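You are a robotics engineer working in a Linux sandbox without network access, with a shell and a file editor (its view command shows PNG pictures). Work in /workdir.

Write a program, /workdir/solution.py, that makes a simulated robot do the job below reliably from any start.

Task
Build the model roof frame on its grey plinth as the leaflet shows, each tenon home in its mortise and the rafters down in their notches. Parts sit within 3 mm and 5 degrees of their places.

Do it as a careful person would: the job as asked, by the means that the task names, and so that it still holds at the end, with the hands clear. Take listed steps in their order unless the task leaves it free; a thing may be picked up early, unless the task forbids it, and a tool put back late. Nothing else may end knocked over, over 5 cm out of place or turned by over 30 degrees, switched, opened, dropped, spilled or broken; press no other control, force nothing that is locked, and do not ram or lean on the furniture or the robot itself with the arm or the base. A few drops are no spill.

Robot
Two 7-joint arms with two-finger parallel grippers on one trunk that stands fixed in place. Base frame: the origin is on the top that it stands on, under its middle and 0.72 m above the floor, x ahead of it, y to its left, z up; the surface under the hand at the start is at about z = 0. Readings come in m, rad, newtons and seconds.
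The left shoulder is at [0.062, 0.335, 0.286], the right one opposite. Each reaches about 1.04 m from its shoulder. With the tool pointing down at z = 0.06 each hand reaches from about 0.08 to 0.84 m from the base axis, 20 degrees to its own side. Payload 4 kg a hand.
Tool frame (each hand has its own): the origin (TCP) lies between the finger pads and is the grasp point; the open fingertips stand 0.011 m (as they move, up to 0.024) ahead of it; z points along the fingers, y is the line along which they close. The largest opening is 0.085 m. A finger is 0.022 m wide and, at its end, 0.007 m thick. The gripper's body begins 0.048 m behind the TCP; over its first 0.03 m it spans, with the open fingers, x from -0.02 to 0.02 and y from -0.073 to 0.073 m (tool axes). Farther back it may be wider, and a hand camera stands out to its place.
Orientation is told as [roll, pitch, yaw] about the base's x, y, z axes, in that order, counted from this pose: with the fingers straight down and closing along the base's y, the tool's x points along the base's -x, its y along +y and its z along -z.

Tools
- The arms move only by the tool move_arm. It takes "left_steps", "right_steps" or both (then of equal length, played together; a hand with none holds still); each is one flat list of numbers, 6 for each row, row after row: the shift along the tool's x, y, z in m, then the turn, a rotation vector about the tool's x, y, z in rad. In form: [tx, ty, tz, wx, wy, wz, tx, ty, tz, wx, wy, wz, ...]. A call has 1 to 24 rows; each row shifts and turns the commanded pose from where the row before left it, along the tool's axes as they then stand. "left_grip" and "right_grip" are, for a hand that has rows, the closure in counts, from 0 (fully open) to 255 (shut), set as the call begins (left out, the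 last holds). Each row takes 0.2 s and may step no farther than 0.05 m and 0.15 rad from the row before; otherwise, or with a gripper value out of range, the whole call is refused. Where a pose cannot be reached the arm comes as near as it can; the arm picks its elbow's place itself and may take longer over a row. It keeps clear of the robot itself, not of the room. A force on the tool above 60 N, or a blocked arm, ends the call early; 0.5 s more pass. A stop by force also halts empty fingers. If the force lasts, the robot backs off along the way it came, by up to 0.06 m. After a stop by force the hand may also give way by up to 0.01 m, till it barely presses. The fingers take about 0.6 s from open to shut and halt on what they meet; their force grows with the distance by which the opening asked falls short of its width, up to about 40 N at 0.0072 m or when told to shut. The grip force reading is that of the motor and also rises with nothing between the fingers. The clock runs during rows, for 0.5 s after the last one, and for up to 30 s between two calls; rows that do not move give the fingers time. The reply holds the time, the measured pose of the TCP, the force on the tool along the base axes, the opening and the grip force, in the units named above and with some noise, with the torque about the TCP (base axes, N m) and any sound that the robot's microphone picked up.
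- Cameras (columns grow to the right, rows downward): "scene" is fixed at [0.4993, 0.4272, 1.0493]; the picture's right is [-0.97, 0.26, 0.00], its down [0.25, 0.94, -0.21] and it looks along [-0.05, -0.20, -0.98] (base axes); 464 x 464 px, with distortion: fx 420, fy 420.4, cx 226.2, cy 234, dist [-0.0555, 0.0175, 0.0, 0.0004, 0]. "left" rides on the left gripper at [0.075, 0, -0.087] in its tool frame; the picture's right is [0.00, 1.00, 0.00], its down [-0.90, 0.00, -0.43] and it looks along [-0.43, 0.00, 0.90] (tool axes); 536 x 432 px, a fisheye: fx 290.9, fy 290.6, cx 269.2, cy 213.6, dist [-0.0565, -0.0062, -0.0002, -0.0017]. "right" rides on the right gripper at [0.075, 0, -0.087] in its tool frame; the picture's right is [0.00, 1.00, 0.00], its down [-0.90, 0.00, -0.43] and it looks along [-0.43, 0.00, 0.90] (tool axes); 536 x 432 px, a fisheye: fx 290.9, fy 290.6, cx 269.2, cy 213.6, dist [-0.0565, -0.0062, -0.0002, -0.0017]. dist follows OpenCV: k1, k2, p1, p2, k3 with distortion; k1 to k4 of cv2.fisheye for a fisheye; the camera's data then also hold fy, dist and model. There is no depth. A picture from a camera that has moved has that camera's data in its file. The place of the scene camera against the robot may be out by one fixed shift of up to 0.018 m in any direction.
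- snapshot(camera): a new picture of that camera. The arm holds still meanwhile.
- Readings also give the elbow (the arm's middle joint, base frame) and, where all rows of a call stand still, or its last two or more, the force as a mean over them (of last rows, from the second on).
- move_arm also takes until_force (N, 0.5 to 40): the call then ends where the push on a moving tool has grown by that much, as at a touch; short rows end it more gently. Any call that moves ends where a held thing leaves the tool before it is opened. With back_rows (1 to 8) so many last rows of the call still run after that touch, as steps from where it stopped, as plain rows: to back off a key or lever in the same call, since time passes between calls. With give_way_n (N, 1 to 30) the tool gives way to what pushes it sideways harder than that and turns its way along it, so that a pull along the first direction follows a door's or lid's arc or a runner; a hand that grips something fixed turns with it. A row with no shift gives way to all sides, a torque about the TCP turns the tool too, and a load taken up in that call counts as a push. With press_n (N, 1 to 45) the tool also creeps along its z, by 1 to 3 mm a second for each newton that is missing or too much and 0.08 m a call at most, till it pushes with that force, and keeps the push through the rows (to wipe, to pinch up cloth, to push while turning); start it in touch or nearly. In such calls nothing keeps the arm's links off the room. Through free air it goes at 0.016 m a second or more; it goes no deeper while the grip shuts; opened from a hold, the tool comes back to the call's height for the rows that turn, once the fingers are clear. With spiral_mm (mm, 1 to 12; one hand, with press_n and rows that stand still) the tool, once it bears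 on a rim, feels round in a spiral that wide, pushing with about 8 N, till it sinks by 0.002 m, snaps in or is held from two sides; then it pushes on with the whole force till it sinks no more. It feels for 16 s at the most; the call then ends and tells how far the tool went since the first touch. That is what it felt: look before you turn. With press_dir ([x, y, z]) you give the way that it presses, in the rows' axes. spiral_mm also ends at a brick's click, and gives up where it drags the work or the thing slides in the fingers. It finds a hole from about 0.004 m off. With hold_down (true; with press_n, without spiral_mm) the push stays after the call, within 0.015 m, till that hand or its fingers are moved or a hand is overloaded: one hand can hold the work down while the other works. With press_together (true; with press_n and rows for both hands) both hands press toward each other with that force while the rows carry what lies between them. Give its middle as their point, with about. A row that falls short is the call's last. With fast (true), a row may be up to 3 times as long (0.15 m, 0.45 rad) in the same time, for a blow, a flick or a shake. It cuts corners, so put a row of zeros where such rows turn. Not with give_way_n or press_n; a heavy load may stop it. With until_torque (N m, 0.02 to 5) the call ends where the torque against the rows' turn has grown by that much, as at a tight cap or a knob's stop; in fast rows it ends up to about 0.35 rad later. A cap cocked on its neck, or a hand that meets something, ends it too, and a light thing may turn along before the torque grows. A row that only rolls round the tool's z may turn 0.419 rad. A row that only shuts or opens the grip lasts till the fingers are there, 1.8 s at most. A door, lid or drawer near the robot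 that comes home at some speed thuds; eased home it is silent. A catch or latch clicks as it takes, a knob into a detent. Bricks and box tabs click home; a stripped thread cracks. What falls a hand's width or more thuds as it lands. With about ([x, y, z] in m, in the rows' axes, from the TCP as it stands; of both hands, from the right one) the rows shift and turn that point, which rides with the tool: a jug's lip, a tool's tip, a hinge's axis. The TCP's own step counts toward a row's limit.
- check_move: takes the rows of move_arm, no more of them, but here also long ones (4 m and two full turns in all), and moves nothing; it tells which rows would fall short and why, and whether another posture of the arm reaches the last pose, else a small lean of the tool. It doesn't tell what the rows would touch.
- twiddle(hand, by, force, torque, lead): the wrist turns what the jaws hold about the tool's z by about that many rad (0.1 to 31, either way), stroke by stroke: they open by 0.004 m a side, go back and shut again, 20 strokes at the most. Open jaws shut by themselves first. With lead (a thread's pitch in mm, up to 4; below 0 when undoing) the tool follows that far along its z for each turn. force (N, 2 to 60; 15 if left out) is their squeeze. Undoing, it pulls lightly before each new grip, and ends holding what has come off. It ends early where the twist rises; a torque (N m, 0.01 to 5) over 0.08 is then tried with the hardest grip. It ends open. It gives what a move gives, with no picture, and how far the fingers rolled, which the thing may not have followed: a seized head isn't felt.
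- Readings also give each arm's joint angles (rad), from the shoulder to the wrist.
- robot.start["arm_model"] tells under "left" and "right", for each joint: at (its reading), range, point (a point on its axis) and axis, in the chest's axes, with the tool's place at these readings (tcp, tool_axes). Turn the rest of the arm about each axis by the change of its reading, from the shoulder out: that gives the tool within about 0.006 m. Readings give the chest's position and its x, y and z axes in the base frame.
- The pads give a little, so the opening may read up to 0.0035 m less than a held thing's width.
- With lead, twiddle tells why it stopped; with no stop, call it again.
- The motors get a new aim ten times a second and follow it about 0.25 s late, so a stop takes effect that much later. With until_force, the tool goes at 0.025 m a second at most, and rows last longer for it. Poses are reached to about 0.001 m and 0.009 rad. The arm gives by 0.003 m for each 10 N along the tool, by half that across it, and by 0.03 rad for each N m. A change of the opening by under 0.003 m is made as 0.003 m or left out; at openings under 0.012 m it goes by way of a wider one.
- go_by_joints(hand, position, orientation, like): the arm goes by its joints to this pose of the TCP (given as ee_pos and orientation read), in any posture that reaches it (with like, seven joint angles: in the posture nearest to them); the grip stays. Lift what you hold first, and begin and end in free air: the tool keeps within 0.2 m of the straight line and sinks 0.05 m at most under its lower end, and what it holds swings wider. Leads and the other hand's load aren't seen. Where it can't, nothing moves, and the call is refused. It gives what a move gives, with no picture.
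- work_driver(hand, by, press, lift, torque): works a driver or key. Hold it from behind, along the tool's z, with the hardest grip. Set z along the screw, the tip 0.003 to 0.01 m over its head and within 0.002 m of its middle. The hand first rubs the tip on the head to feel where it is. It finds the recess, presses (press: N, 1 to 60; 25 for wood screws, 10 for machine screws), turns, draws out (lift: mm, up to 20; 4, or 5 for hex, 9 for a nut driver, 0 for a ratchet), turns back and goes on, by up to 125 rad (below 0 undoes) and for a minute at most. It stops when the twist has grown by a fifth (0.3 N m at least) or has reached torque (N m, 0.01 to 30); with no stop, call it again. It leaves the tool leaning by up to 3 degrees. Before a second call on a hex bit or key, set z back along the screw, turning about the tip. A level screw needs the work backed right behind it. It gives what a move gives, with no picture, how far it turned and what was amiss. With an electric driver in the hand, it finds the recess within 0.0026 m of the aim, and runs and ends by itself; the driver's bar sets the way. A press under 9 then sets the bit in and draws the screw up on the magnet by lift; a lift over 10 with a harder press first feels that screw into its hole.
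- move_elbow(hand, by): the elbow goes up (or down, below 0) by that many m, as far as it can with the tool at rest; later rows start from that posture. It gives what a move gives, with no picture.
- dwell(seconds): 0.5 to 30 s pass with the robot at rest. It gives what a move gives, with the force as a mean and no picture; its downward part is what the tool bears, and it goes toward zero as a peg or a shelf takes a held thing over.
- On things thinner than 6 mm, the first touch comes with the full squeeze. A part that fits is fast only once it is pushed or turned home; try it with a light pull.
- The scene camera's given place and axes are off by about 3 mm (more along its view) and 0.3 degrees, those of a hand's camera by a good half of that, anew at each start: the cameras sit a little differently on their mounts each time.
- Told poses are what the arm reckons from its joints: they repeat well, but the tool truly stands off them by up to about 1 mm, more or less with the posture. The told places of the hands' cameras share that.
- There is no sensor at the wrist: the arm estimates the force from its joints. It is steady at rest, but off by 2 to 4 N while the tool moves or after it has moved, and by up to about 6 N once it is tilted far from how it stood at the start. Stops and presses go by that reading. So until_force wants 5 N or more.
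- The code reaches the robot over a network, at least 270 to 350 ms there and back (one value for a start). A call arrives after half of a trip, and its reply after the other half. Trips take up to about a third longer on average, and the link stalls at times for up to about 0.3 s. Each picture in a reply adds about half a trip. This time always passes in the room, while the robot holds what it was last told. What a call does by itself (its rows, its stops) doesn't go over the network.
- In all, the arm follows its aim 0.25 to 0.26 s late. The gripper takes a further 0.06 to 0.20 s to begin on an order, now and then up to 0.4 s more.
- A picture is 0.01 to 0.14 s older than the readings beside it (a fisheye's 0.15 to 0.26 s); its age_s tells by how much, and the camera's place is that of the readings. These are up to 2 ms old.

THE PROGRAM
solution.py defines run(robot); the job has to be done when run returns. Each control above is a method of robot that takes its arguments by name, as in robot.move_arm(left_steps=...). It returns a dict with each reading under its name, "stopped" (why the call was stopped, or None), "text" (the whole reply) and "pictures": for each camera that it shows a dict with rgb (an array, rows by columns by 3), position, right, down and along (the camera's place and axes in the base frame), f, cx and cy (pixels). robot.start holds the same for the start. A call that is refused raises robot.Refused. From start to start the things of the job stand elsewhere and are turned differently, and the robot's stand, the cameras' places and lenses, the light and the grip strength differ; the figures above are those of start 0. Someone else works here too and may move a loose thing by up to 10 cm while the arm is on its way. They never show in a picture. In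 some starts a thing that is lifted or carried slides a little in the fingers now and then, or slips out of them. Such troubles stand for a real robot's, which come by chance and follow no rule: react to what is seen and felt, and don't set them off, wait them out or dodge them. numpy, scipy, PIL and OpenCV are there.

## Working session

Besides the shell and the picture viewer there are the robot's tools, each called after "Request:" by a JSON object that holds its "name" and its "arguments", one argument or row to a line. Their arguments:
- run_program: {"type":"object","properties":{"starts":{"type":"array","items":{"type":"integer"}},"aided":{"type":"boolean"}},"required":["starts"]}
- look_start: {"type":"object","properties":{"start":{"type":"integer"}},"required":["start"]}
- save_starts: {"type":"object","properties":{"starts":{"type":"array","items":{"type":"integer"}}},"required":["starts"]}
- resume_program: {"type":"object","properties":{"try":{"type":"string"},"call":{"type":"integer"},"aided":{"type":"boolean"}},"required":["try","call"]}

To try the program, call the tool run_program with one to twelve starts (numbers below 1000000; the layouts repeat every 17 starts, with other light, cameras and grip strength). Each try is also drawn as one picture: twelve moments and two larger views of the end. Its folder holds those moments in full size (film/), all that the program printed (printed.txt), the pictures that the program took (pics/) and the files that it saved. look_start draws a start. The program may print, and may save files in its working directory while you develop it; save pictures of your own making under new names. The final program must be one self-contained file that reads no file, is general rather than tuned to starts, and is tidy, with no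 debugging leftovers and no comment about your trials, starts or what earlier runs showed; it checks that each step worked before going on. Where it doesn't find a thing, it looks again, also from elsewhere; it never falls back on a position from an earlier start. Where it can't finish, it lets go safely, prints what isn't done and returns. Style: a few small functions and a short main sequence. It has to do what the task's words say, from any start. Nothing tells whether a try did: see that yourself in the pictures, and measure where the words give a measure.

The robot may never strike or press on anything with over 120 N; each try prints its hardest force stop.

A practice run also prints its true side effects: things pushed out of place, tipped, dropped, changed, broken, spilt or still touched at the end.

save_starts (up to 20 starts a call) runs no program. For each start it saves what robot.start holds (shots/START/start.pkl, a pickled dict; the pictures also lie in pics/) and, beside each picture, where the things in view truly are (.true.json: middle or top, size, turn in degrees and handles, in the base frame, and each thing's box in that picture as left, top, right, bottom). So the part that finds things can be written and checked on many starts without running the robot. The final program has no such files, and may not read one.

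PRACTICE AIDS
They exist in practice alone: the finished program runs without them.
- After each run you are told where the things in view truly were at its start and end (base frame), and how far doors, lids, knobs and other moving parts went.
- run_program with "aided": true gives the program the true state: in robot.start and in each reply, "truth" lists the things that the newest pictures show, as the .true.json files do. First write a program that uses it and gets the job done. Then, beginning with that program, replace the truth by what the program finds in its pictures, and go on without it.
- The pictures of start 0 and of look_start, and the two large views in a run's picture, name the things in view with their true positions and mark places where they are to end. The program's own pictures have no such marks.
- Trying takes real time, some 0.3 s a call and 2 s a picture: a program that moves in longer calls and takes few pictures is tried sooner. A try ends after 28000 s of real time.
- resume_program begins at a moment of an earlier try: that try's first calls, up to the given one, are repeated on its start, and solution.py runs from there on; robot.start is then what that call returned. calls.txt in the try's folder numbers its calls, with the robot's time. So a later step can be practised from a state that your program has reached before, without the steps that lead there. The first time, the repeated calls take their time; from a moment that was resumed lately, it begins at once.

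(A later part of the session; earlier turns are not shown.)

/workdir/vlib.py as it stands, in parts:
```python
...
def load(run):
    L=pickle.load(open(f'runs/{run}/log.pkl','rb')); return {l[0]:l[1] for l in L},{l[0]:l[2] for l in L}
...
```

```bash
cd /workdir && cat src/g_job.py src/h_main.py
```

```text
# ---------------------------------------------------------------- the work

COUNTS = {RAFTER: 4, LONG: 4, PURLIN: 3, TIE: 2, SHORT: 2}
SURE = .7
SURVEY = [(-120, 125, 175, -90), (-205, 10, 190, -90), (10, 20, 190, -90), (200, 0, 170, -90),
          (180, -10, 170, -260), (-20, 10, 190, -260), (-170, 50, 200, -180), (-160, -40, 175, -135)]


class Job:
    """What is known of the table, and the moves that build the frame."""

    def __init__(self, robot):
        self.robot, self.arm, self.steps = robot, Arm(robot, 'left'), leaflet()
        self.mat = self.mat_size = self.plinth = self.held = self.first_hold = None
        self.loose, self.built, self.holders, self.wanted, self.moved = [], {}, [], [], []
        self.tours = self.set_downs = self.tries = self.doubt = self.fresh = 0

    @property
    def parts(self):
        return [part for part in (self.plinth, *self.built.values(), *self.loose, self.held) if part]

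    @property
    def to_do(self):
        return [step for step in self.steps if step not in self.built]

    def place_of(self, step):
        return self.plinth.T @ step.pose

    def is_on_top(self, step):
        return not any(step in other.carriers for other in self.built)

    # ------------------------------------------------------------ moving

    def room(self, without=None):
        """Everything the hand could touch, with table and mat counted 3 mm low."""
        ground = [box((500, 0, -53), (2000, 2000, 100)), box((*self.arm.shoulder[:2], 150), (130, 130, 420))]
        ground += placed(self.mat, [box((0, 0, -8), (*self.mat_size, 10))])
        solid = [b for part in self.parts if part is not without and not part.held for b in part.boxes()]
        return Body(solid + self.holders, ground)

    def hand(self):
        """The hand as one solid, and its load, which counts as hanging lower too while its pose is in doubt."""
        opening, load = self.arm.opening, self.held.boxes() if self.held else []
        between = box((0, 0, fingertip(opening) - 40), (22, opening, 80))
        return Body(hand_boxes(opening) + [between] + load + placed(shift(*-self.doubt * self.arm.aim[2, :3]), load))

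    def go(self, *poses, **options):
        """Moves the tool; any stop but a touch that was asked for is trouble."""
        stop = self.arm.move(*poses, **options)
        if stop and 'as was asked' not in stop:
            raise Trouble(stop)
        return stop

    def clear_above(self, T):
        """The tool's pose T, raised until hand and load have room."""
        room, hand = self.room(), self.hand()
        poses = [self.arm.within_reach(shift(0, 0, lift) @ T) for lift in range(0, 150, 5)]
        return next((pose for pose in poses if room.gap_to(hand, pose) > 12), poses[-1])

    def way_up(self, T):
        """The nearest pose beside T from which hand and load can rise without catching on anything."""
        room, hand = self.room(), self.hand()
        least = min(room.gap_to(hand, T), 4) - 1
        asides = [shift(mm * np.cos(a), mm * np.sin(a)) @ T for mm in (12, 25, 45) for a in np.arange(8) * np.pi / 4]
        for pose in map(self.arm.within_reach, [T, T @ shift(0, 0, -35)] + asides if least > -2.5 else []):
            column = [self.arm.within_reach(shift(0, 0, lift) @ pose) for lift in range(8, 170, 8)]
            if all(room.gap_to(hand, on_way) > least for on_way in self.arm.between(T, pose, 8) + column):
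                if norm(gap(T, pose)) > 5: print('  way up', show(T), show(pose))  # dbg
                return pose
        return T

    def travel(self, goal):
        """Goes up, across at the least height that clears everything, and down."""
        arm, room, hand = self.arm, self.room(), self.hand()
        arm.raise_elbow()
        start, end = self.way_up(arm.aim), self.way_up(goal)
        for height in np.arange(min(start[2, 3], end[2, 3]), 420, 15):
            A, B = (arm.within_reach(shift(0, 0, max(0, height - T[2, 3])) @ T) for T in (start, end))
            margin = 6 if norm(gap(A, B) * (1, 1, 1, 200, 200, 200)) < 100 else 25
            if all(room.gap_to(hand, arm.within_reach(T)) > margin for T in [A, B] + arm.between(A, B, 15)):
                return self.go(start, A, A, *map(arm.within_reach, arm.between(A, B)), B, end, goal)
        raise Trouble('no free way')

    # ------------------------------------------------------------ looking

    def locate_mat(self):
        picture = self.robot.snapshot(camera='scene')['pictures']['scene']
        found = find_mat(View(picture, np.eye(4), Frame(camera_pose(picture))))
        if found is None or found[1] < 300:
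            raise Trouble('the mat is not in view')
        self.mat, self.mat_size = found[0], np.array(found[1:])

    def fit_plinth(self, views, guess):
        """The plinth near the guessed pose, or None. The first fit also calibrates the camera."""
        plinth, camera = Part(PLINTH, guess), {} if self.plinth else {self.arm.mount: spread(3, .5)}
        cover = [Part(part.shape, guess @ inv(self.plinth.T) @ part.T) for part in self.built.values()]
        cover += [self.held] * bool(self.held)
        rough = {plinth: spread((8, 8, .3), (.3, .3, 3)), **camera}
        fine = {plinth: spread((5, 5, .2), (.1, .1, 2)), **camera, **{view: spread(.5, .1) for view in views}}
        adjust(views, [plinth], rough, cover, (10, 8, 6, 5, 4, 3, 2, 2))
        adjust(views, [plinth], fine, cover)
        return plinth if support(views, [plinth], cover)[0] > .5 else None

    def locate_plinth(self, views):
        """Finds the plinth where it was or where its colour shows; its grey sets the white balance."""
        guesses = ([self.plinth.T] if self.plinth else []) + list(find_plinth(views, self.mat) or [])[:1]
        plinth = next(filter(None, (self.fit_plinth(views, guess) for guess in guesses)), None)
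        if not plinth:
            raise Trouble('the plinth is not in view')
        for part in self.built.values():
            part.T = plinth.T @ inv(self.plinth.T) @ part.T
        if not self.plinth:
            patch = apply(plinth.T, ground_points((-60, 60, -40, 20), 10, 0)).reshape(-1, 3)
            self.arm.mount.white = np.median(np.vstack([view.sample(view.project(patch)) for view in views]), 0)
        self.plinth = plinth

    def tour(self):
        """Pictures of the whole table, from other places each time."""
        if self.mat is None:
            self.locate_mat()
        top = max([122] + [apply(part.T, part.shape.points)[:, 2].max() for part in self.built.values()])
        top += self.hand().points[:, 2].max() + 30
        aside = min(self.tours, 1) * 30 * np.array([np.cos(2.4 * self.tours), np.sin(2.4 * self.tours)])
        self.tours += 1
        start, views = self.way_up(self.arm.aim) if self.plinth else self.arm.aim, []
        self.go(start, self.arm.within_reach(shift(0, 0, max(0, top + 20 - start[2, 3])) @ start))
        for x, y, z, yaw in SURVEY:
            self.arm.raise_elbow()
            x, y = (aside + (x, y)) * (1, .4 if self.held else 1)
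            goal = self.arm.within_reach(self.mat @ pointing_down(x, y, max(z, top), yaw))
            self.go(goal, opening=None if self.held else 85)
            views.append(self.arm.look())
        return views

    def missing(self, shape):
        return COUNTS[shape] - sum(part.shape is shape for part in self.parts)

    def search(self, before, levels):
        """Tours the table and finds its parts, asking less of their match at each level while any is missing."""
        views = self.tour()
        self.locate_plinth(views)
        self.review(views)
        tops = [TopView(view) for view in views]
        usual = usual_places(tops, self.plinth.T, {shape: self.missing(shape) for shape in COUNTS})
        for least, shape in itertools.product(levels, COUNTS):
            if self.missing(shape):
                guesses = [part.T for part in before if part.shape is shape] + usual[shape]
                if least < SURE:
                    guesses += Swarm(tops, shape, self.parts).peaks(16) + astride(self.plinth.T) * (shape is RAFTER)
                self.loose += find_parts(views, shape, guesses, self.missing(shape), self.parts, least)
        print('survey', STATE['n'], len(self.built), ' '.join('%s(%d,%d,%d,t%d)' % (p.shape.name[0] + '%.2f' % p.trust, *p.T[:3, 3], round(np.degrees(np.arccos(p.T[2, 2])))) for p in self.loose))  # dbg

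    def survey(self):
        """Finds the plinth, what stands built on it, and the loose parts, looking twice if any is missing."""
        before, self.loose, self.fresh = self.loose, [], True
        self.search(before, (SURE, .63))
        if any(map(self.missing, COUNTS)):
            self.search(before, (SURE, .63, .5))
        self.holders = self.holders or [b for part in self.loose for b in holder_boxes(part)]

    def review(self, views):
        """Strikes the topmost parts that are no longer home off the built ones, and adds any that are."""
        ready = [step for step in self.steps if all(c is None or c in self.built for c in step.carriers)]
        for step in ready[::-1]:
            if self.is_on_top(step):
                part = self.built.pop(step, None) or Part(step.shape, self.place_of(step))
                if self.missing(step.shape) and self.is_seated(step, part, best_views(views, part.T)):
                    self.built[step] = part

    def measure(self, views, spreads=None):
        """Fits the views to the plinth and what is built, and any given parts ({part: spread}) to the views."""
        free = {**{view: spread(.6, .06) for view in views}, **(spreads or {})}
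        adjust(views, list(dict.fromkeys([self.plinth, *self.built.values(), *(spreads or {})])), free, self.parts)

    def is_seated(self, step, part, views):
        """Whether the pictures show the part at home in the step's place."""
        adjust(views, [part], {part: spread(1.2, 1.5)}, self.parts)
        mm, degrees = misfit(part, self.place_of(step))
        share = support(views, [part], self.parts)[0]
        print('  seated %s %.2f' % (part.shape.name, share), deg(gap(nearest_equal(part.shape, self.place_of(step), part.T), part.T)))  # dbg
        place = nearest_equal(part.shape, self.place_of(step), part.T)
        part.T = place @ twist(gap(place, part.T) * (1, 1, 0, 0, 0, 1))
        return share > .55 and mm < 2.5 and degrees < 4.8

    def feel(self, view):
        """Updates the held part's pose in the fingers from a picture; returns whether the picture shows it so."""
        part, before = self.held, self.held.T
        if self.arm.opening < 5:
            raise Trouble('the %s is not in the fingers' % part.shape.name)
        expected = held_hits(view, part, self.parts)[1]

        def fit_from(T, mm=3., degrees=4.):
            part.T = T
            adjust([view], [part], {part: in_fingers(T, mm, degrees)}, self.parts)
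            found, count = held_hits(view, part, self.parts)
            change = [norm(gap(inv(old), inv(part.T)) * (1, 1, 1, 57, 57, 57)) for old in (before, self.first_hold)]
            return np.mean(found / (np.maximum(count, expected) + 1)) - min(change[0], change[1] + 1, 6) / 40, part.T

        fits = [fit_from(before, .3, .4), fit_from(self.first_hold, .3, .4), fit_from(before)]
        for aside in (0, -6, 6, -12, 12):
            fits += [fit_from(shift(aside, 0, slid + 12) @ turn(Y, tipped) @ shift(0, 0, -12) @ self.first_hold)
                     for slid in (0, 3, 6, 10, 14, -5) for tipped in (0, -4, 4, -10, 10)]
            share, part.T = max(fits, key=lambda fit: fit[0])
            if share > .45:
                break
        if share < .62 or norm(deg(gap(inv(before), inv(part.T)))) > .8: print('    feel', STATE['n'], np.array([share] + [f[0] for f in fits[:3]]), deg(gap(inv(before), inv(part.T))))  # dbg
        known = share > .42 and not (part.shape in POSTS and self.arm.opening < 14)
        part.T, self.doubt = (part.T, 0) if known else (self.first_hold, 45)
        return known

    def watch_load(self):
        """A picture that shows how the part lies in the fingers."""
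        view = self.arm.look()
        if not self.feel(view):
            raise Trouble('the %s has slid in the fingers' % self.held.shape.name)
        return view

    # ------------------------------------------------------------ planning

    def awkwardness(self, room, hand, poses, ease=0):
        """Cost of tool poses by their reach and their room; inf if one is past the limits, eased so much."""
        if not all(T[2, 2] < -.33 + ease / 25 and self.arm.reaches(T, ease) for T in poses):
            return np.inf
        space = min(room.gap_to(hand, T) for T in poses)
        span, _, roll = self.arm.posture(poses[0])
        cost = 2 * max(0, 5 - space) + 10 * max(0, 1.5 - space) + max(0, abs(roll) - 110) / 10 + max(0, 320 - span) / 12
        return np.inf if space < 1.5 - ease else cost

    def free_spots(self, part, T):
        """Room and frame of some free spots for a part resting so: on the mat or, for a long post, on the plinth."""
        heights = height_map(placed(self.mat, [box((0, 0, -5), (*self.mat_size, 10))]) + self.room(part).solids)
        spots, chosen, dice = [], {}, np.random.default_rng(self.tours + self.set_downs)
        for ground in [self.mat] + [self.plinth.T] * (part.shape is LONG):
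            room = 2 * cv2.distanceTransform(np.uint8(abs(heights - ground[2, 3]) < 2), cv2.DIST_L2, 3)
            yaws = Rotation.from_rotvec(Z * dice.integers(8, size=(9000, 1)) * np.pi / 4)
            frames = ground @ batch(yaws, dice.uniform(-1, 1, (9000, 3)) * (300, 140, 0))
            i, j = cells(np.insert(apply(T, part.shape.points[::4]), 3, 1, axis=1) @ frames.transpose(0, 2, 1)).T
            spots += [(min(space, 45), frame) for space, frame in zip(room[j, i].min(0), frames)
                      if space > 12 and 250 < norm(frame[:2, 3] - self.arm.shoulder[:2]) < 780]
        for space, frame in sorted(spots, key=lambda spot: -spot[0] * dice.uniform(.6, 1)):
            chosen.setdefault((*frame[:2, 3] // 35, round(heading(frame))), (space, frame))
        return list(chosen.values())[:60]

    def rests(self, part):
        """Cost and pose for setting a part down: best where it is handy to grip anew, and away from the wanted ones."""
        room, hand, rests = self.room(part), body_of_hand(24), []
        wanted = np.reshape([other.T[:2, 3] for other in self.wanted if other is not part], (-1, 2))
        for cost, lay in lays(part):
            T = resting(part.shape, lay, 0)
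            tools = useful_grasps(Part(part.shape, fallen(part.shape, T)))
            for space, spot in self.free_spots(part, T):
                unhandy = np.mean([self.awkwardness(room, hand, [tool, tool @ shift(0, 0, -50)], -1) > 20
                                   for tool in spot @ tools])
                crowding = (180 - norm(spot[:2, 3] - wanted)).max(initial=0)
                total = cost + 70 * unhandy ** 4 + crowding / 4 - space / 3
                rests += [(total, pose) for pose in equals(part.shape, spot @ T)]
        return rests

    def places(self, step):
        return [(0, T) for T in equals(step.shape, self.place_of(step))]

    def destination(self, goals, hold, width, room):
        """Cost and choice of the goal to which a part held so is best brought."""
        hand, ease = body_of_hand(round(width) + 3), 3 * bool(self.held)
        return cheapest(goals, lambda T: self.awkwardness(room, hand, [T @ hold, shift(0, 0, 45) @ T @ hold], ease))

    def plan(self, part, options, goals):
        """The best of the grasps with which a part can be taken and brought to one of the goals, or None."""
        here, room, body, onward = self.room(), self.room(part), Body(part.shape.boxes), {}

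        def sweep(T):
            """Cost of what the part shoves as it turns to the pose T; it may not touch anything that stands tall."""
            poses = [part.T @ twist(share * gap(part.T, T)) for share in (.33, .67, 1)]
            low, high = (min(room.gap_to(body, shift(0, 0, z) @ pose) for pose in poses) for z in (0, 25))
            return np.inf if high < -2 else 4 * max(0, -low)

        def surcharge(reach, hold, width, slack):
            T, hand, key = part.T @ reach, body_of_hand(round(width + slack)), hold.tobytes()
            cost = self.awkwardness(here, hand, [T, T @ shift(0, 0, -20), T @ shift(0, 0, -50)])
            if cost < np.inf and reach is not hold:
                cost += sweep(T @ inv(hold))
            if cost < np.inf and key not in onward:
                onward[key] = self.destination(goals, hold, width if reach is hold else 18, room)[0]
            return cost + onward.get(key, 0)

        return cheapest([(*option, slack) for option in options for slack in (12, 5.5)], surcharge)[1]

    def is_astray(self, part):
        return (abs(apply(inv(self.plinth.T), part.T[:3, 3])[:2]) < PLINTH.high[:2]).all()

    def in_the_way(self, first):
        """The parts that may keep the hand from the wanted ones, nearest first; over the plinth, built ones too."""
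        def nearness(part):
            core = apply(part.T, part.shape.core)
            return min([distance(core, other.boxes()).min() for other in self.wanted], default=np.inf)

        apart = {part: nearness(part) for part in self.loose if part not in first + self.moved}
        if any(map(self.is_astray, self.wanted)):
            apart |= {self.built[step]: 60 for step in self.steps[::-1] if step in self.built and self.is_on_top(step)}
        return sorted([part for part in apart if apart[part] < 140], key=apart.get)

    def choose(self, step):
        """The next part to take, and its grasp: one astray on the plinth, one for the step, or one in their way."""
        def turn_of(part):
            stands = part.shape in POSTS and abs(part.T[2, 2]) > .9
            return stands, abs(norm(part.T[:2, 3] - self.arm.shoulder[:2]) - 400)

        fitting = [part for part in self.loose if part.shape is step.shape]
        first = sorted(list(filter(self.is_astray, self.loose)) or fitting, key=turn_of)
        self.wanted = [part for part in first if part.trust > .66]
        for part in first + self.in_the_way(first):
            options, is_due = list(grasps(part)), part in first and part in fitting
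            firm = [option for option in options if is_due and is_firm(part.shape, *option[1:3])]
            choice = self.plan(part, firm, self.places(step)) or self.plan(part, options, self.rests(part))
            if choice:
                return part, choice
        raise Trouble('no %s that can be taken' % step.shape.name)

    # ------------------------------------------------------------ handling

    def approach(self, step):
        """Hovers over a part until the picture shows it where the grasp was planned."""
        for _ in range(4):
            part, (_, reach, hold, width, slack) = self.choose(step)
            print('  pick', show(part.T), 'cost %.1f' % _, show(reach @ turn(Y, 180)), round(width), slack)  # dbg
            self.go(self.arm.aim, opening=width + slack)
            self.travel(part.T @ reach @ shift(0, 0, -50))
            before = part.T
            share, part.T = refit(self.arm.look(), part, [other for other in self.parts if other is not part])
            print('  hover %.2f' % share, deg(gap(before, part.T)))  # dbg
            if share < (.48 if self.fresh or part.shape not in BEAMS and abs(part.T[2, 2]) > .9 else .75):
                break
            if max(misfit(part, before)) < 3 and self.arm.reaches(part.T @ reach, 2):
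                return part, reach, hold, width
        raise Trouble('the %s is not where it was seen' % part.shape.name)

    def pick(self, step):
        part, reach, hold, width = self.approach(step)
        pose, self.fresh = part.T @ reach, False
        self.go(pose @ shift(0, 0, -22))
        if self.go(pose, until_force=18) and norm(gap(self.arm.told, pose)[:3]) > 4:
            raise Trouble('the fingers met something')
        self.go(pose, opening=0)
        self.held = Part(part.shape, twist(gap(self.arm.told, pose) * (1, 0, 1, 0, 1, 0)) @ inv(hold), held=True)
        self.first_hold, self.doubt = self.held.T, 0
        self.tries = 2 if part in self.loose and is_firm(part.shape, reach, hold) else 0
        self.loose = [other for other in self.loose if other is not part]
        self.built = {done: other for done, other in self.built.items() if other is not part}
        print('  gripped', self.arm.opening, deg(gap(self.arm.told, pose)), self.arm.force)  # dbg
        self.go(self.arm.within_reach(shift(0, 0, 25) @ pose), step=12)
        if not 7 < self.arm.opening < width + 2.7:
            raise Trouble('the grasp missed')

    def release(self, by):
        """Lets go of the part and draws the fingers back."""
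        self.go(self.arm.aim, opening=self.arm.opening + by)
        self.held, back = None, self.arm.aim @ shift(0, 0, -25)
        self.go(back, self.arm.within_reach(shift(0, 0, 30) @ back), step=15)

    def set_down(self, T):
        """Lowers the held part onto the mat at the pose T and lets go."""
        part = Part(self.held.shape, fallen(self.held.shape, T))
        self.travel(shift(0, 0, 15 + self.doubt) @ T @ inv(self.held.T))
        self.feel(self.arm.look())
        self.go(shift(0, 0, -1.5) @ T @ inv(self.held.T), until_force=8)
        print('  down', deg(gap(T, self.arm.told @ self.held.T)), self.arm.force)  # dbg
        self.release(4 if part.shape in BEAMS and misfit(part, T)[1] > 10 or self.arm.opening > 30 else 9)
        self.loose.append(part)
        self.moved.append(part)
        self.set_downs += 1
        print('  lies', show(self.loose[-1].T))  # dbg
        if self.doubt:
            raise Trouble('it is not known how the %s lies' % part.shape.name)

    def mouths(self, step, hover):
        """Where the step's joints are now, from pictures taken beside them."""
        carriers = [self.built[carrier] for carrier in step.carriers if carrier]
        views = []
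        for side in (-1, 1) * (len(carriers) > 1):
            self.travel(self.clear_above(hover @ shift(-45, 35 * side, -10)))
            views.append(self.watch_load())
        if views:
            self.measure(views, {part: spread((.4, .4, .02), (.08, .08, 1)) for part in carriers})
            print('  carriers', ['%.2f/%d' % support(views, [part], self.parts) for part in carriers])  # dbg
            seen = [support(views, [part], self.parts) for part in carriers]
            if any(share < .4 and count > 20 for share, count in seen):
                raise Trouble('the frame is not as it was built')
        mouths = apply(self.plinth.T, step.mouths)
        for i, carrier in enumerate(step.carriers):
            if carrier:
                T = self.built[carrier].T
                mouths[i, :2] = apply(T @ inv(nearest_equal(carrier.shape, self.place_of(carrier), T)), mouths[i])[:2]
        if carriers: print('  mouths', (apply(inv(self.plinth.T), mouths) - step.mouths)[:, :2].ravel())  # dbg
        return mouths

    def fit(self, step, place):
        """Feels the held part into its joints, one after the other, and pushes it home; returns its pose."""
        hover = shift(0, 0, step.depth + 14) @ place
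        mouths = self.mouths(step, hover @ inv(self.held.T))
        ends = apply(self.plinth.T, step.mouths) - step.depth * Z
        self.travel(hover @ inv(self.held.T))
        inside, pushes = np.zeros(len(mouths), bool), 0
        for attempt in range(25):
            view = self.watch_load()
            self.measure([view])
            pose = view.T @ self.held.T
            offsets = apply(pose @ inv(place), ends) - mouths
            heights = offsets[:, 2]
            inside = heights < np.where(inside, -1.5, -2.6)
            print('   ', STATE['n'], (offsets @ self.plinth.T[:3, :3]).ravel(), 'F', self.arm.force, 'err', deg(gap(self.arm.aim, self.arm.told))[:3], 'view', gap(view.told, view.T)[:3], '%.2f' % support([view], [self.plinth, *self.built.values()], self.parts)[0])  # dbg
            if support([view], [self.plinth, *self.built.values()], self.parts)[0] < .35:
                raise Trouble('the frame is not where it was')
            if pushes and heights.max() < 1 + .4 * pushes - step.depth:
                return pose

            def tool(heights, exact, aside=np.zeros(3)):
                wanted = mouths + np.outer(heights, Z) + np.outer(~inside, aside)
                return view.told @ inv(view.T) @ aligned(place, ends, wanted, exact) @ inv(self.held.T)

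            if inside.all() and pushes < 5:
                level = np.ones(len(mouths))
                home = tool(level * (-step.depth - 2), inside)
                self.go(tool(level * heights.mean() - 1, inside), home, until_force=10)
                pushes += 1
                continue
            sought = ~inside if len(inside) != 2 else np.arange(2) == np.argmin(inside)
            if not sought.any():
                break
            aside = .25 * np.sqrt(attempt) * np.array([np.cos(2.4 * attempt), np.sin(2.4 * attempt), 0])
            over = np.where(inside, -6., 2.5)
            lifted = shift(0, 0, 3 * (heights.min() < 2 and not inside.any())) @ self.arm.told
            above, dipped = tool(over, sought, aside), tool(np.where(sought, -4.5, over), sought, aside)
            self.go(lifted, above, above, dipped, step=10)
            pushes = 0
        raise Trouble('the %s does not go in' % step.shape.name)

    def build(self, step):
        """One go at a step: a part is fitted, or else laid down so that it can be gripped better."""
        if not self.held:
            self.pick(step)
        ready = self.feel(self.arm.look()) and self.tries and self.held.shape is step.shape
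        held = inv(self.held.T), self.arm.opening, self.room()
        place = self.destination(self.places(step) if ready else [], *held)[1]
        if place is None:
            rest = self.destination(self.rests(self.held), *held)[1]
            if rest is None:
                raise Trouble('the %s cannot be brought anywhere as it is held' % self.held.shape.name)
            print('  rest %.1f' % rest[0], show(rest[1]), 'hold', show(inv(self.held.T) @ turn(Y, 180)))  # dbg
            return self.set_down(rest[1])
        print('  destination', show(place[1]), 'hold', show(inv(self.held.T) @ turn(Y, 180)))  # dbg
        self.tries -= 1
        part = Part(step.shape, self.fit(step, place[1]))
        self.release(9)
        view = self.arm.look()
        self.measure([view])
        if not self.is_seated(step, part, [view]):
            raise Trouble('the %s is not seated' % step.shape.name)
        self.built[step], self.moved = part, []

    def recover(self):
        """Gets the hand clear after trouble and looks round anew, unless a badly held part has to go down first."""
        if self.held:
            self.arm.move(self.arm.aim, opening=0)
            if self.arm.opening < 5:
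                self.held = None
        self.arm.move(self.arm.within_reach(shift(0, 0, 15) @ self.arm.aim))
        if self.held and not self.feel(self.arm.look()) and self.tries:
            self.tries = 0
        else:
            self.survey()

    def give_up(self):
        """Lays down whatever is still held, on the mat or else where it is, and takes the hand clear."""
        arm, self.tries = self.arm, 0
        if self.held:
            with contextlib.suppress(Trouble):
                self.build(self.steps[0])
        if self.held:
            arm.move(arm.within_reach(shift(0, 0, -arm.aim[2, 3]) @ arm.aim), until_force=8)
            arm.move(arm.aim, opening=arm.opening + 9)
        arm.move(arm.within_reach(shift(0, 0, 80) @ arm.aim))


def park(arm):
    """Takes the idle arm up and out of the way."""
    arm.move(shift(0, 0, 380 - arm.aim[2, 3]) @ arm.aim, pointing_down(330, -230, 400, -20))


def run(robot):
    job, surveyed, patience = Job(robot), False, 40
    troubles = 0  # dbg
    if restore(job, job.steps): surveyed = not CFG.get('recover')  # dbg
    else:  # dbg
     park(Arm(robot, 'right'))
    while patience > 0 and (job.to_do or not surveyed):
        left = len(job.to_do)
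        try:
            if surveyed:
                checkpoint(job, job.steps, job.to_do[0], troubles)  # dbg
                job.build(job.to_do[0])
                surveyed, patience = bool(job.to_do), patience - (len(job.to_do) >= left)
            else:
                job.recover()
                surveyed = True
        except (Trouble, robot.Refused) as trouble:
            print('Trouble:', trouble)
            troubles += 1  # dbg
            checkpoint(job, job.steps, (job.to_do or job.steps)[0], troubles)  # dbg
            surveyed, patience = False, patience - 2
    if patience > 0:
        return print('The frame is built.')
    job.give_up()
    print('Not done:', ', '.join(step.shape.name for step in job.to_do) or 'the last check')
```

View /workdir/runs/029_start135/film.png

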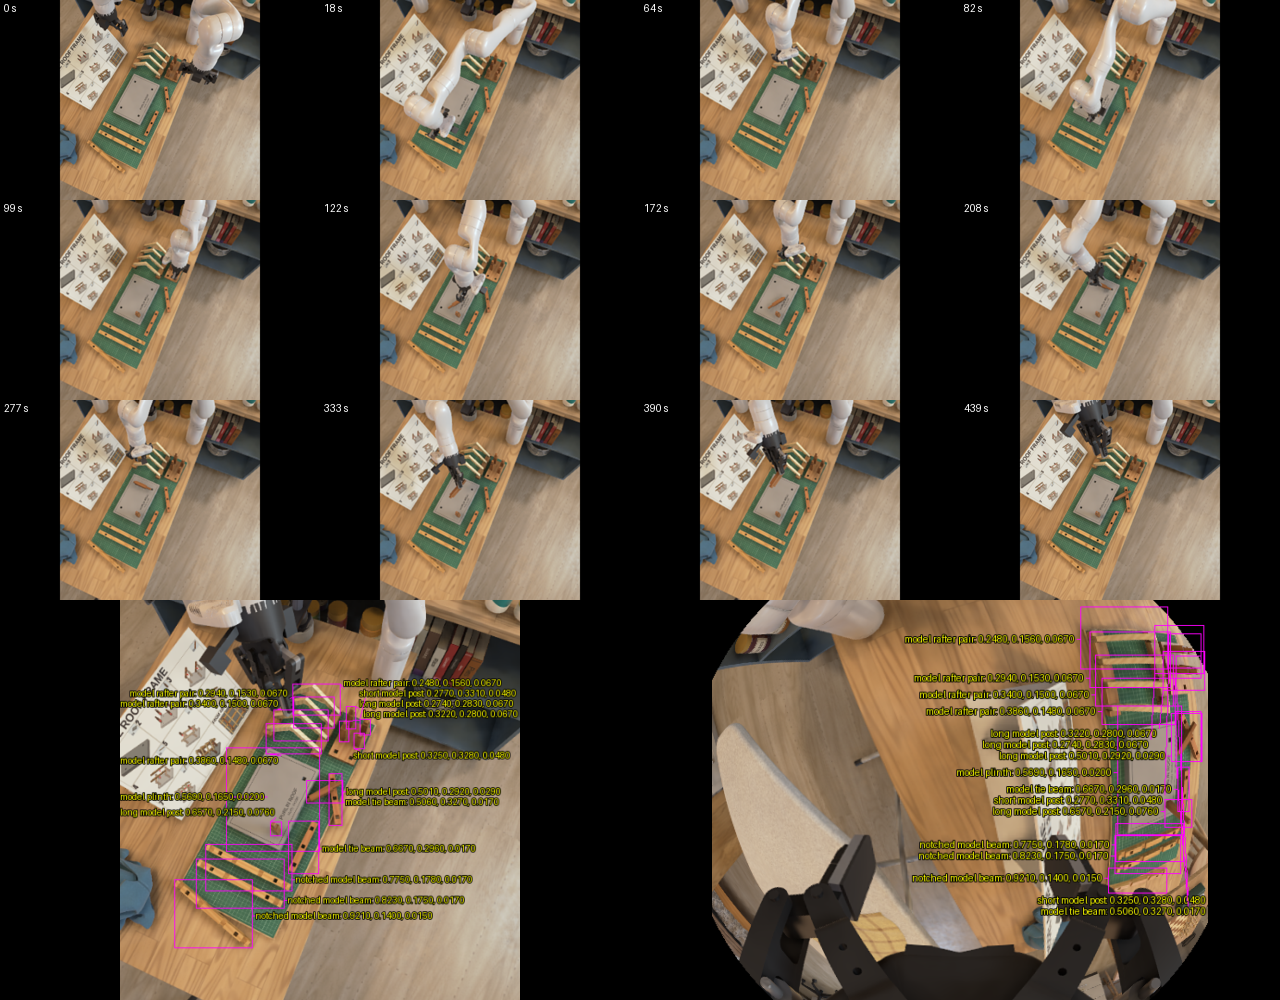

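```bash
cd /workdir && sed -n 40,140p runs/029_start135/calls.txt | paste - - - - | cut -c1-200; ls runs/029_start135/pics | tail -50 | grep png | paste -s; cat runs/029_start135/pics/115_left.json; cat mk.sh; cat devhook.py
```

```text
40 96.0 s move_arm	41 96.3 s snapshot	42 97.5 s move_arm	43 99.2 s move_arm
44 100.7 s move_arm	45 102.0 s move_arm	46 102.3 s snapshot	47 106.0 s move_arm
48 107.0 s move_arm	49 108.1 s move_arm	50 109.3 s move_arm	51 114.9 s move_arm
52 115.2 s snapshot	53 117.1 s move_arm	54 117.4 s snapshot	55 119.5 s move_arm
56 119.8 s snapshot	57 121.7 s move_elbow	58 124.0 s move_arm	59 124.3 s snapshot
60 129.6 s move_arm	61 129.9 s snapshot	62 132.8 s move_arm	63 133.3 s snapshot
64 136.4 s move_arm	65 136.7 s snapshot	66 139.6 s move_arm	67 139.9 s snapshot
68 171.6 s move_arm	69 176.6 s move_arm	70 176.9 s snapshot	71 179.0 s move_arm
72 180.7 s move_arm	73 182.2 s move_arm	74 183.6 s move_arm	75 183.9 s snapshot
76 197.2 s move_arm	77 200.8 s move_arm	78 201.1 s snapshot	79 203.4 s move_arm
80 204.7 s move_arm	81 206.4 s move_arm	82 208.4 s move_arm	83 212.0 s move_arm
84 212.3 s snapshot	85 214.4 s move_arm	86 216.0 s move_arm	87 221.8 s move_arm
88 222.1 s snapshot	89 223.8 s move_arm	90 224.2 s snapshot	91 226.8 s move_arm
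92 227.2 s snapshot	93 230.1 s move_arm	94 230.5 s snapshot	95 236.0 s move_arm
96 236.3 s snapshot	97 238.9 s move_arm	98 239.2 s snapshot	99 242.3 s move_arm
100 242.7 s snapshot	101 244.8 s move_arm	102 245.1 s snapshot	103 276.7 s move_arm
104 282.5 s move_arm	105 282.8 s snapshot	106 283.9 s move_arm	107 285.6 s move_arm
108 287.1 s move_arm	109 289.3 s move_arm	110 289.6 s snapshot	111 296.2 s move_arm
112 300.8 s move_arm	113 301.1 s snapshot	114 303.8 s move_arm	115 304.1 s snapshot
116 306.6 s move_arm	117 307.0 s snapshot	118 309.4 s move_arm	119 309.8 s snapshot
120 312.2 s move_arm	121 312.5 s snapshot	122 314.9 s move_arm	123 315.1 s snapshot
124 317.4 s move_arm	125 317.7 s snapshot	126 320.0 s move_arm	127 320.4 s snapshot
128 322.1 s move_arm	129 323.0 s move_arm	130 323.4 s snapshot	131 325.7 s move_arm
132 328.1 s move_elbow	133 332.7 s move_arm	134 333.7 s move_arm	135 334.7 s move_arm
136 335.0 s snapshot	137 336.7 s move_arm	138 337.8 s move_elbow	139 338.8 s move_arm
140 339.8 s move_arm			
139_left.png	141_left.png	143_left.png	146_left.png	148_left.png	150_left.png	152_left.png	155_left.png	162_left.png	168_left.png	174_left.png	181_left.png	187_left.png	193_left.png	200_left.png	206_left.png	212_left.png	219_left.png	225_left.png	231_left.png	237_left.png	244_left.png	250_left.png	256_left.png	259_left.png
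{"position": [0.739, 0.2314, 0.2814], "right": [0.9985, -0.0551, -0.0027], "down": [-0.0486, -0.9005, 0.4322], "along": [-0.0263, -0.4314, -0.9018], "f": 290.9, "cx": 269.2, "cy": 213.6, "fy": 290.6, "dist": [-0.0565, -0.0062, -0.0002, -0.0017], "model": "fisheye", "age_s": 0.195}#!/bin/bash
# mk.sh dev "troubles=1,resume=('009_start0',105),until=6,recover=1" | mk.sh final
cd /workdir
if [ "$1" = final ]; then cat src/*.py | grep -v '# dbg$' | sed 's/^     \([a-z]\)/    \1/' > solution.py
else cat src/*.py devhook.py | sed "s/^#CFG/CFG.update($2)/" > solution.py; fi
python -m py_compile solution.py && wc -l solution.py


# ---- development hooks
import pickle, time, traceback
np.set_printoptions(precision=2, suppress=True, linewidth=200)
LOG, STATE, SAVES = [], {'n': 0}, {}
CFG = dict(drops={}, troubles=1, resume=None, until=99)
#CFG
SH = {s.name: s for s in (PLINTH, LONG, SHORT, TIE, PURLIN, RAFTER)}
class Abort(Exception): pass
import warnings; warnings.filterwarnings('ignore', 'Gimbal')
def show(T): return '%s %s' % (T[:3, 3].round(1), Rotation.from_matrix(T[:3, :3]).as_euler('xyz', degrees=True).round(1))
def deg(g): return np.r_[g[:3], np.degrees(g[3:])]
def checkpoint(job, steps, step, troubles):
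    pk = lambda p: p and (p.shape.name, p.T.copy(), p.held)
    SAVES[STATE['n']] = dict(aim=job.arm.aim, mount=job.arm.mount.T, white=job.arm.mount.white, mat=job.mat, mat_size=job.mat_size, plinth=pk(job.plinth), held=pk(job.held),
        built=[(steps.index(s), pk(p)) for s, p in job.built.items()], loose=[pk(p) for p in job.loose], holders=job.holders, first_hold=job.first_hold, tries=job.tries, tours=job.tours, last={k: v for k, v in STATE['last'].items() if k != 'pictures'})
    pickle.dump(dict(saves=SAVES, start=STATE['start']), open('saves.pkl', 'wb'))
    print('STEP', steps.index(step), step.shape.name, 'call', STATE['n'], 'clock', STATE['last']['clock'], 'real', round(time.time() - STATE['t']))
    STATE['drop'] = CFG['drops'].pop(steps.index(step), STATE.get('drop'))
    if troubles >= CFG['troubles'] or steps.index(step) >= CFG['until']: raise Abort
def restore(job, steps):
    STATE['job'] = job
    if not CFG['resume']: return False
    s = STATE['saved']; un = lambda p: p and Part(SH[p[0]], p[1], p[2])
    job.arm.read(s['last']); STATE['last'] = s['last']; job.arm.aim = s['aim']; job.arm.mount.T = s['mount']; job.arm.mount.white = s['white']
    job.mat, job.mat_size, job.plinth, job.held, job.holders, job.tours = s['mat'], s['mat_size'], un(s['plinth']), un(s['held']), s['holders'], s['tours']
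    job.tries = s.get("tries", 2); job.fresh = True; job.first_hold = s.get('first_hold'); job.built = {steps[i]: un(p) for i, p in s['built']}; job.loose = [un(p) for p in s['loose']]
    if CFG.get('recover'): job.recover()
    return True
class Spy:
    def __init__(s, robot): s.r, s.start, s.Refused = robot, STATE['start'], robot.Refused; STATE['last'] = robot.start
    def __getattr__(s, name):
        def call(**kw):
            job = STATE.get('job'); drop = STATE.get('drop')
            if name == 'move_arm' and drop is not None and job.held and 'left_steps' in kw:
                rows = len(kw['left_steps']) // 6
                STATE['drop'] = drop - rows
                if drop <= rows:
                    STATE['drop'] = None; STATE['n'] += 2
                    r = s.r.move_arm(left_steps=kw['left_steps'][:6 * max(drop, 1)])
                    s.r.move_arm(left_steps=[0.] * (6 if CFG.get('brief') else 12), left_grip=max(0, int(255 - 3000 * r['left_width'] - (15 if CFG.get('brief') else 36))))
                    r = dict(call(left_steps=[0.] * 12, left_grip=255)); r['stopped'] = 'emulated slip at %s' % r['left_ee_pos']
                    return r
            r = getattr(s.r, name)(**kw); STATE['n'] += 1
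            if name == 'snapshot':
                job = STATE.get('job')
                world = [(p.shape.name, p.T.copy(), p.held) for p in job.parts] if job else None
                LOG.append(dict(n=STATE['n'], cam=kw['camera'], pic=dict(r['pictures'][kw['camera']]), truth=r.get('truth'), world=world, mount=job.arm.mount.T.copy() if job else None,
                                read={k: v for k, v in STATE['last'].items() if k not in ('pictures', 'truth', 'arm_model')}))
            elif 'clock' in r:
                STATE['last'] = r
                if r['stopped'] and 'as was asked' not in r['stopped'] or 'reach' in r['text'] or 'sound' in r['text'] or 'heard' in r['text']:
                    print('  !!', STATE['n'], r['clock'], [l for l in r['text'].split('\n') if not l.startswith(('left_', 'right_', 'chest', 'clock', 'left joints', 'right joints'))], np.degrees(r['left_joint angles']).round(), r['left_width'], r['left_ee_pos'])
            return r
        return call
_run = run
def run(robot):
    import sys
    STATE['start'] = robot.start
    if CFG['resume']:
        d = pickle.load(open('/workdir/runs/%s/saves.pkl' % CFG['resume'][0], 'rb'))
        STATE['start'], STATE['saved'], STATE['n'] = d['start'], d['saves'][CFG['resume'][1]], CFG['resume'][1]
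    if CFG.get('random'):
        rng = np.random.default_rng(int(abs(STATE['start']['pictures']['scene']['position'][0]) * 1e6) + CFG.get('seed', 0))
        CFG['drops'] = {int(rng.choice(group)): int(rng.integers(3, CFG.get("most", 18))) for group in CFG['random']}
        print('drops', CFG['drops'])
    STATE['t'] = time.time(); spy = Spy(robot); out = sys.stdout; sys.stdout = open('debug.txt', 'w', buffering=1)
    try: _run(spy)
    except Abort: print('aborted')
    except Exception: print(traceback.format_exc())
    finally:
        sys.stdout = out
        lines = open('debug.txt').readlines()
        print(''.join([l[:150].rstrip() + '\n' for l in lines[:-1] if l.startswith('Trouble')][:6] + lines[-1:])[:900], end='')
        pickle.dump(dict(log=LOG, start=STATE['start']), open('log.pkl', 'wb'))
        print('real', round(time.time() - STATE['t']), 'cpu', round(time.process_time()), 'calls', STATE['n'], 'pics', len(LOG))

def drop_all(robot):
    job = Job(robot); steps = job.steps
    if not restore(job, steps):
        park(Arm(robot, 'right')); job.recover()
    rng = np.random.default_rng(int(abs(job.arm.mount.T[0, 3]) * 1e6) + CFG.get('seed', 0))
    for step in [s for s in steps if s not in job.built and s.shape.name[0] in CFG['kinds']]:
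        STATE['drop'] = int(rng.integers(2, CFG.get('most', 16)))
        try:
            job.pick(step)
            c, choice = job.destination(step, inv(job.held.T), job.arm.opening, job.room(), [])
            job.travel(shift(0, 0, step.depth + 14) @ (choice[1] if choice else job.place_of(step)) @ inv(job.held.T))
            STATE['drop'] = 1; job.go(job.arm.aim)
        except Trouble as t: print('DROP', step.shape.name, STATE['n'], t)
        job.held = None
        job.arm.move(job.arm.within_reach(shift(0, 0, 40) @ job.arm.aim)); job.tour()
if CFG.get('kinds'): _run = drop_all
```

```bash
cd /workdir && python - <<'E'
import json,glob,numpy as np
from scipy.spatial.transform import Rotation as R
np.set_printoptions(precision=3,suppress=True)
for f in sorted(glob.glob('runs/029_start135/pics/*_left.json')):
    n=int(f.split('/')[-1][:3])
    if n<104: continue
    d=json.load(open(f))
    r,dn,al=map(np.array,(d['right'],d['down'],d['along']))
    y=r; x=-.9*dn-.43*al; z=-.43*dn+.9*al
    p=np.array(d['position'])-.075*x+.087*z
    print(n,p,'x',x,'z',z)
E
cat > solution.py <<'E'
import numpy as np
def run(robot):
    print(robot.start['text'][:1500])
    print(np.degrees(robot.start['left_joint angles']).round())
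E
```

```text
104 [0.492 0.217 0.105] x [-0.053 -0.863  0.498] z [-0.037 -0.496 -0.864]
109 [0.45  0.291 0.195] x [0.054 0.996 0.001] z [ 0.004  0.001 -0.997]
111 [0.358 0.182 0.2  ] x [ 0.054  0.996 -0.   ] z [-0.002 -0.    -0.997]
113 [0.573 0.179 0.2  ] x [ 0.054  0.996 -0.001] z [-0.002 -0.001 -0.997]
115 [0.735 0.157 0.195] x [ 0.055  0.996 -0.001] z [-0.003 -0.001 -0.997]
118 [0.731 0.144 0.195] x [ 0.119 -0.99  -0.004] z [-0.003  0.003 -0.997]
120 [0.543 0.172 0.199] x [ 0.12  -0.99   0.001] z [-0.005 -0.001 -0.998]
122 [0.395 0.22  0.21 ] x [ 0.996 -0.055 -0.001] z [-0.001 -0.001 -0.997]
124 [0.401 0.129 0.195] x [ 0.742  0.666 -0.   ] z [-0.001  0.001 -0.997]
128 [0.492 0.216 0.105] x [-0.049 -0.866  0.492] z [-0.028 -0.491 -0.868]
133 [0.491 0.192 0.084] x [-0.043 -0.871  0.485] z [-0.021 -0.484 -0.872]
137 [0.628 0.106 0.124] x [-0.447  0.026 -0.891] z [ 0.89  -0.054 -0.448]
139 [0.627 0.106 0.11 ] x [-0.412  0.02  -0.908] z [ 0.907 -0.055 -0.412]
141 [0.627 0.106 0.111] x [-0.411  0.016 -0.909] z [ 0.907 -0.054 -0.411]
143 [0.627 0.105 0.11 ] x [-0.408  0.014 -0.91 ] z [ 0.909 -0.054 -0.408]
146 [0.627 0.105 0.111] x [-0.411  0.018 -0.909] z [ 0.907 -0.053 -0.411]
148 [0.626 0.106 0.11 ] x [-0.408  0.021 -0.91 ] z [ 0.909 -0.051 -0.408]
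150 [0.627 0.106 0.11 ] x [-0.409  0.014 -0.91 ] z [ 0.908 -0.053 -0.409]
152 [0.627 0.106 0.11 ] x [-0.405  0.018 -0.911] z [ 0.91  -0.051 -0.406]
155 [0.627 0.106 0.119] x [-0.412  0.023 -0.908] z [ 0.907 -0.049 -0.413]
162 [0.541 0.187 0.25 ] x [ 0.777 -0.603  0.167] z [ 0.477  0.398 -0.78 ]
168 [0.54  0.188 0.266] x [ 0.791 -0.581  0.178] z [ 0.467  0.393 -0.789]
174 [0.538 0.19  0.281] x [ 0.803 -0.562  0.186] z [ 0.46   0.397 -0.791]
181 [0.538 0.192 0.296] x [ 0.818 -0.537  0.195] z [ 0.449  0.393 -0.799]
187 [0.536 0.194 0.311] x [ 0.826 -0.522  0.201] z [ 0.441  0.387 -0.807]
193 [0.536 0.195 0.325] x [ 0.834 -0.506  0.208] z [ 0.437  0.388 -0.809]
200 [0.534 0.196 0.339] x [ 0.844 -0.488  0.209] z [ 0.426  0.386 -0.815]
206 [0.533 0.197 0.353] x [ 0.851 -0.47   0.223] z [ 0.424  0.38  -0.819]
212 [0.533 0.199 0.367] x [ 0.858 -0.456  0.227] z [ 0.418  0.377 -0.823]
219 [0.532 0.2   0.381] x [ 0.865 -0.439  0.233] z [ 0.414  0.378 -0.825]
225 [0.531 0.202 0.395] x [ 0.871 -0.423  0.239] z [ 0.408  0.372 -0.831]
231 [0.53  0.204 0.408] x [ 0.88  -0.405  0.239] z [ 0.398  0.37  -0.836]
237 [0.528 0.205 0.422] x [ 0.882 -0.395  0.245] z [ 0.397  0.367 -0.838]
244 [0.528 0.207 0.435] x [ 0.89  -0.377  0.246] z [ 0.387  0.364 -0.844]
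250 [0.527 0.209 0.448] x [ 0.893 -0.367  0.251] z [ 0.387  0.361 -0.846]
256 [0.526 0.21  0.461] x [ 0.9   -0.349  0.251] z [ 0.376  0.357 -0.852]
259 [0.526 0.212 0.459] x [ 0.902 -0.339  0.257] z [ 0.375  0.354 -0.854]
```

Request:
{"name": "resume_program", "arguments": {
  "try": "029_start135",
  "call": 131
}}

```text
start 135: the program ran to its end; ended at 326 s after 0 calls; force stops 0; side effects: roof post3 is still touched; picture: runs/030_start135/film.png
truly, at the start (base frame, m): model plinth middle [0.569, 0.165, 0.02], turned 177.0 degrees; long model post middle [0.37, 0.278, 0.067], turned 177.0 degrees; long model post middle [0.322, 0.28, 0.067], turned 177.0 degrees; long model post middle [0.274, 0.283, 0.067], turned 177.0 degrees; long model post middle [0.373, 0.326, 0.067], turned 177.0 degrees; model tie beam middle [0.667, 0.296, 0.017], turned -93.0 degrees; short model post middle [0.325, 0.328, 0.048], turned 177.0 degrees; model tie beam middle [0.506, 0.327, 0.017], turned -61.0 degrees; short model post middle [0.277, 0.331, 0.048], turned 177.0 degrees; notched model beam middle [0.775, 0.178, 0.017], turned -93.0 degrees; notched model beam middle [0.823, 0.175, 0.017], turned -93.0 degrees; notched model beam middle [0.921, 0.14, 0.015], turned 74.0 degrees; model rafter pair middle [0.386, 0.148, 0.067], turned 177.0 degrees; model rafter pair middle [0.34, 0.15, 0.067], turned 177.0 degrees; model rafter pair middle [0.294, 0.153, 0.067], turned 177.0 degrees; model rafter pair middle [0.248, 0.156, 0.067], turned 177.0 degrees
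truly, at the end (base frame, m): model plinth middle [0.569, 0.165, 0.02], turned 177.0 degrees; long model post middle [0.657, 0.215, 0.076], turned 177.0 degrees; long model post middle [0.322, 0.28, 0.067], turned 177.0 degrees; long model post middle [0.274, 0.283, 0.067], turned 177.0 degrees; long model post middle [0.649, 0.104, 0.217], turned 87.0 degrees; model tie beam middle [0.667, 0.296, 0.017], turned -93.0 degrees; short model post middle [0.325, 0.328, 0.048], turned 177.0 degrees; model tie beam middle [0.506, 0.327, 0.017], turned -61.0 degrees; short model post middle [0.277, 0.331, 0.048], turned 177.0 degrees; notched model beam middle [0.775, 0.178, 0.017], turned -93.0 degrees; notched model beam middle [0.823, 0.175, 0.017], turned -93.0 degrees; notched model beam middle [0.921, 0.14, 0.015], turned 74.0 degrees; model rafter pair middle [0.386, 0.148, 0.067], turned 177.0 degrees; model rafter pair middle [0.34, 0.15, 0.067], turned 177.0 degrees; model rafter pair middle [0.294, 0.153, 0.067], turned 177.0 degrees; model rafter pair middle [0.248, 0.156, 0.067], turned 177.0 degrees
clock: 325.7
left_ee_pos: [0.627, 0.1068, 0.2397]
left_orientation: [0.002, -1.145, -0.056]
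left_force: [0.2, 0.1, -1.5]
left_moment: [0.03, -0.2, -0.28]
left_width: 0.0181
left_grasp_force: 32.8
left_joint angles: [1.485, 1.052, 1.45, 2.176, -2.548, 0.59, -1.524]
left_elbow: [0.102, -0.0371, 0.489]
right_ee_pos: [0.3309, -0.229, 0.3992]
right_orientation: [0.0, 0.003, -0.349]
right_force: [-0.5, 1.9, -0.7]
right_moment: [-0.22, 0.07, -0.12]
right_width: 0.0853
right_grasp_force: 0.0
right_joint angles: [0.499, -0.063, 0.138, 1.625, 0.007, 1.583, 2.429]
right_elbow: [0.0399, -0.3469, 0.7061]
left joints allow a turn about the tool's z of: [6.109, -2.094]
chest position: [0.0001, -0.0, 0.2857]
chest axes: [[1.0, 0.0, 0.0], [0.0, 1.0, 0.0], [0.0, 0.0, 1.0]]
[  85.   60.   83.  125. -146.   34.  -87.]
```

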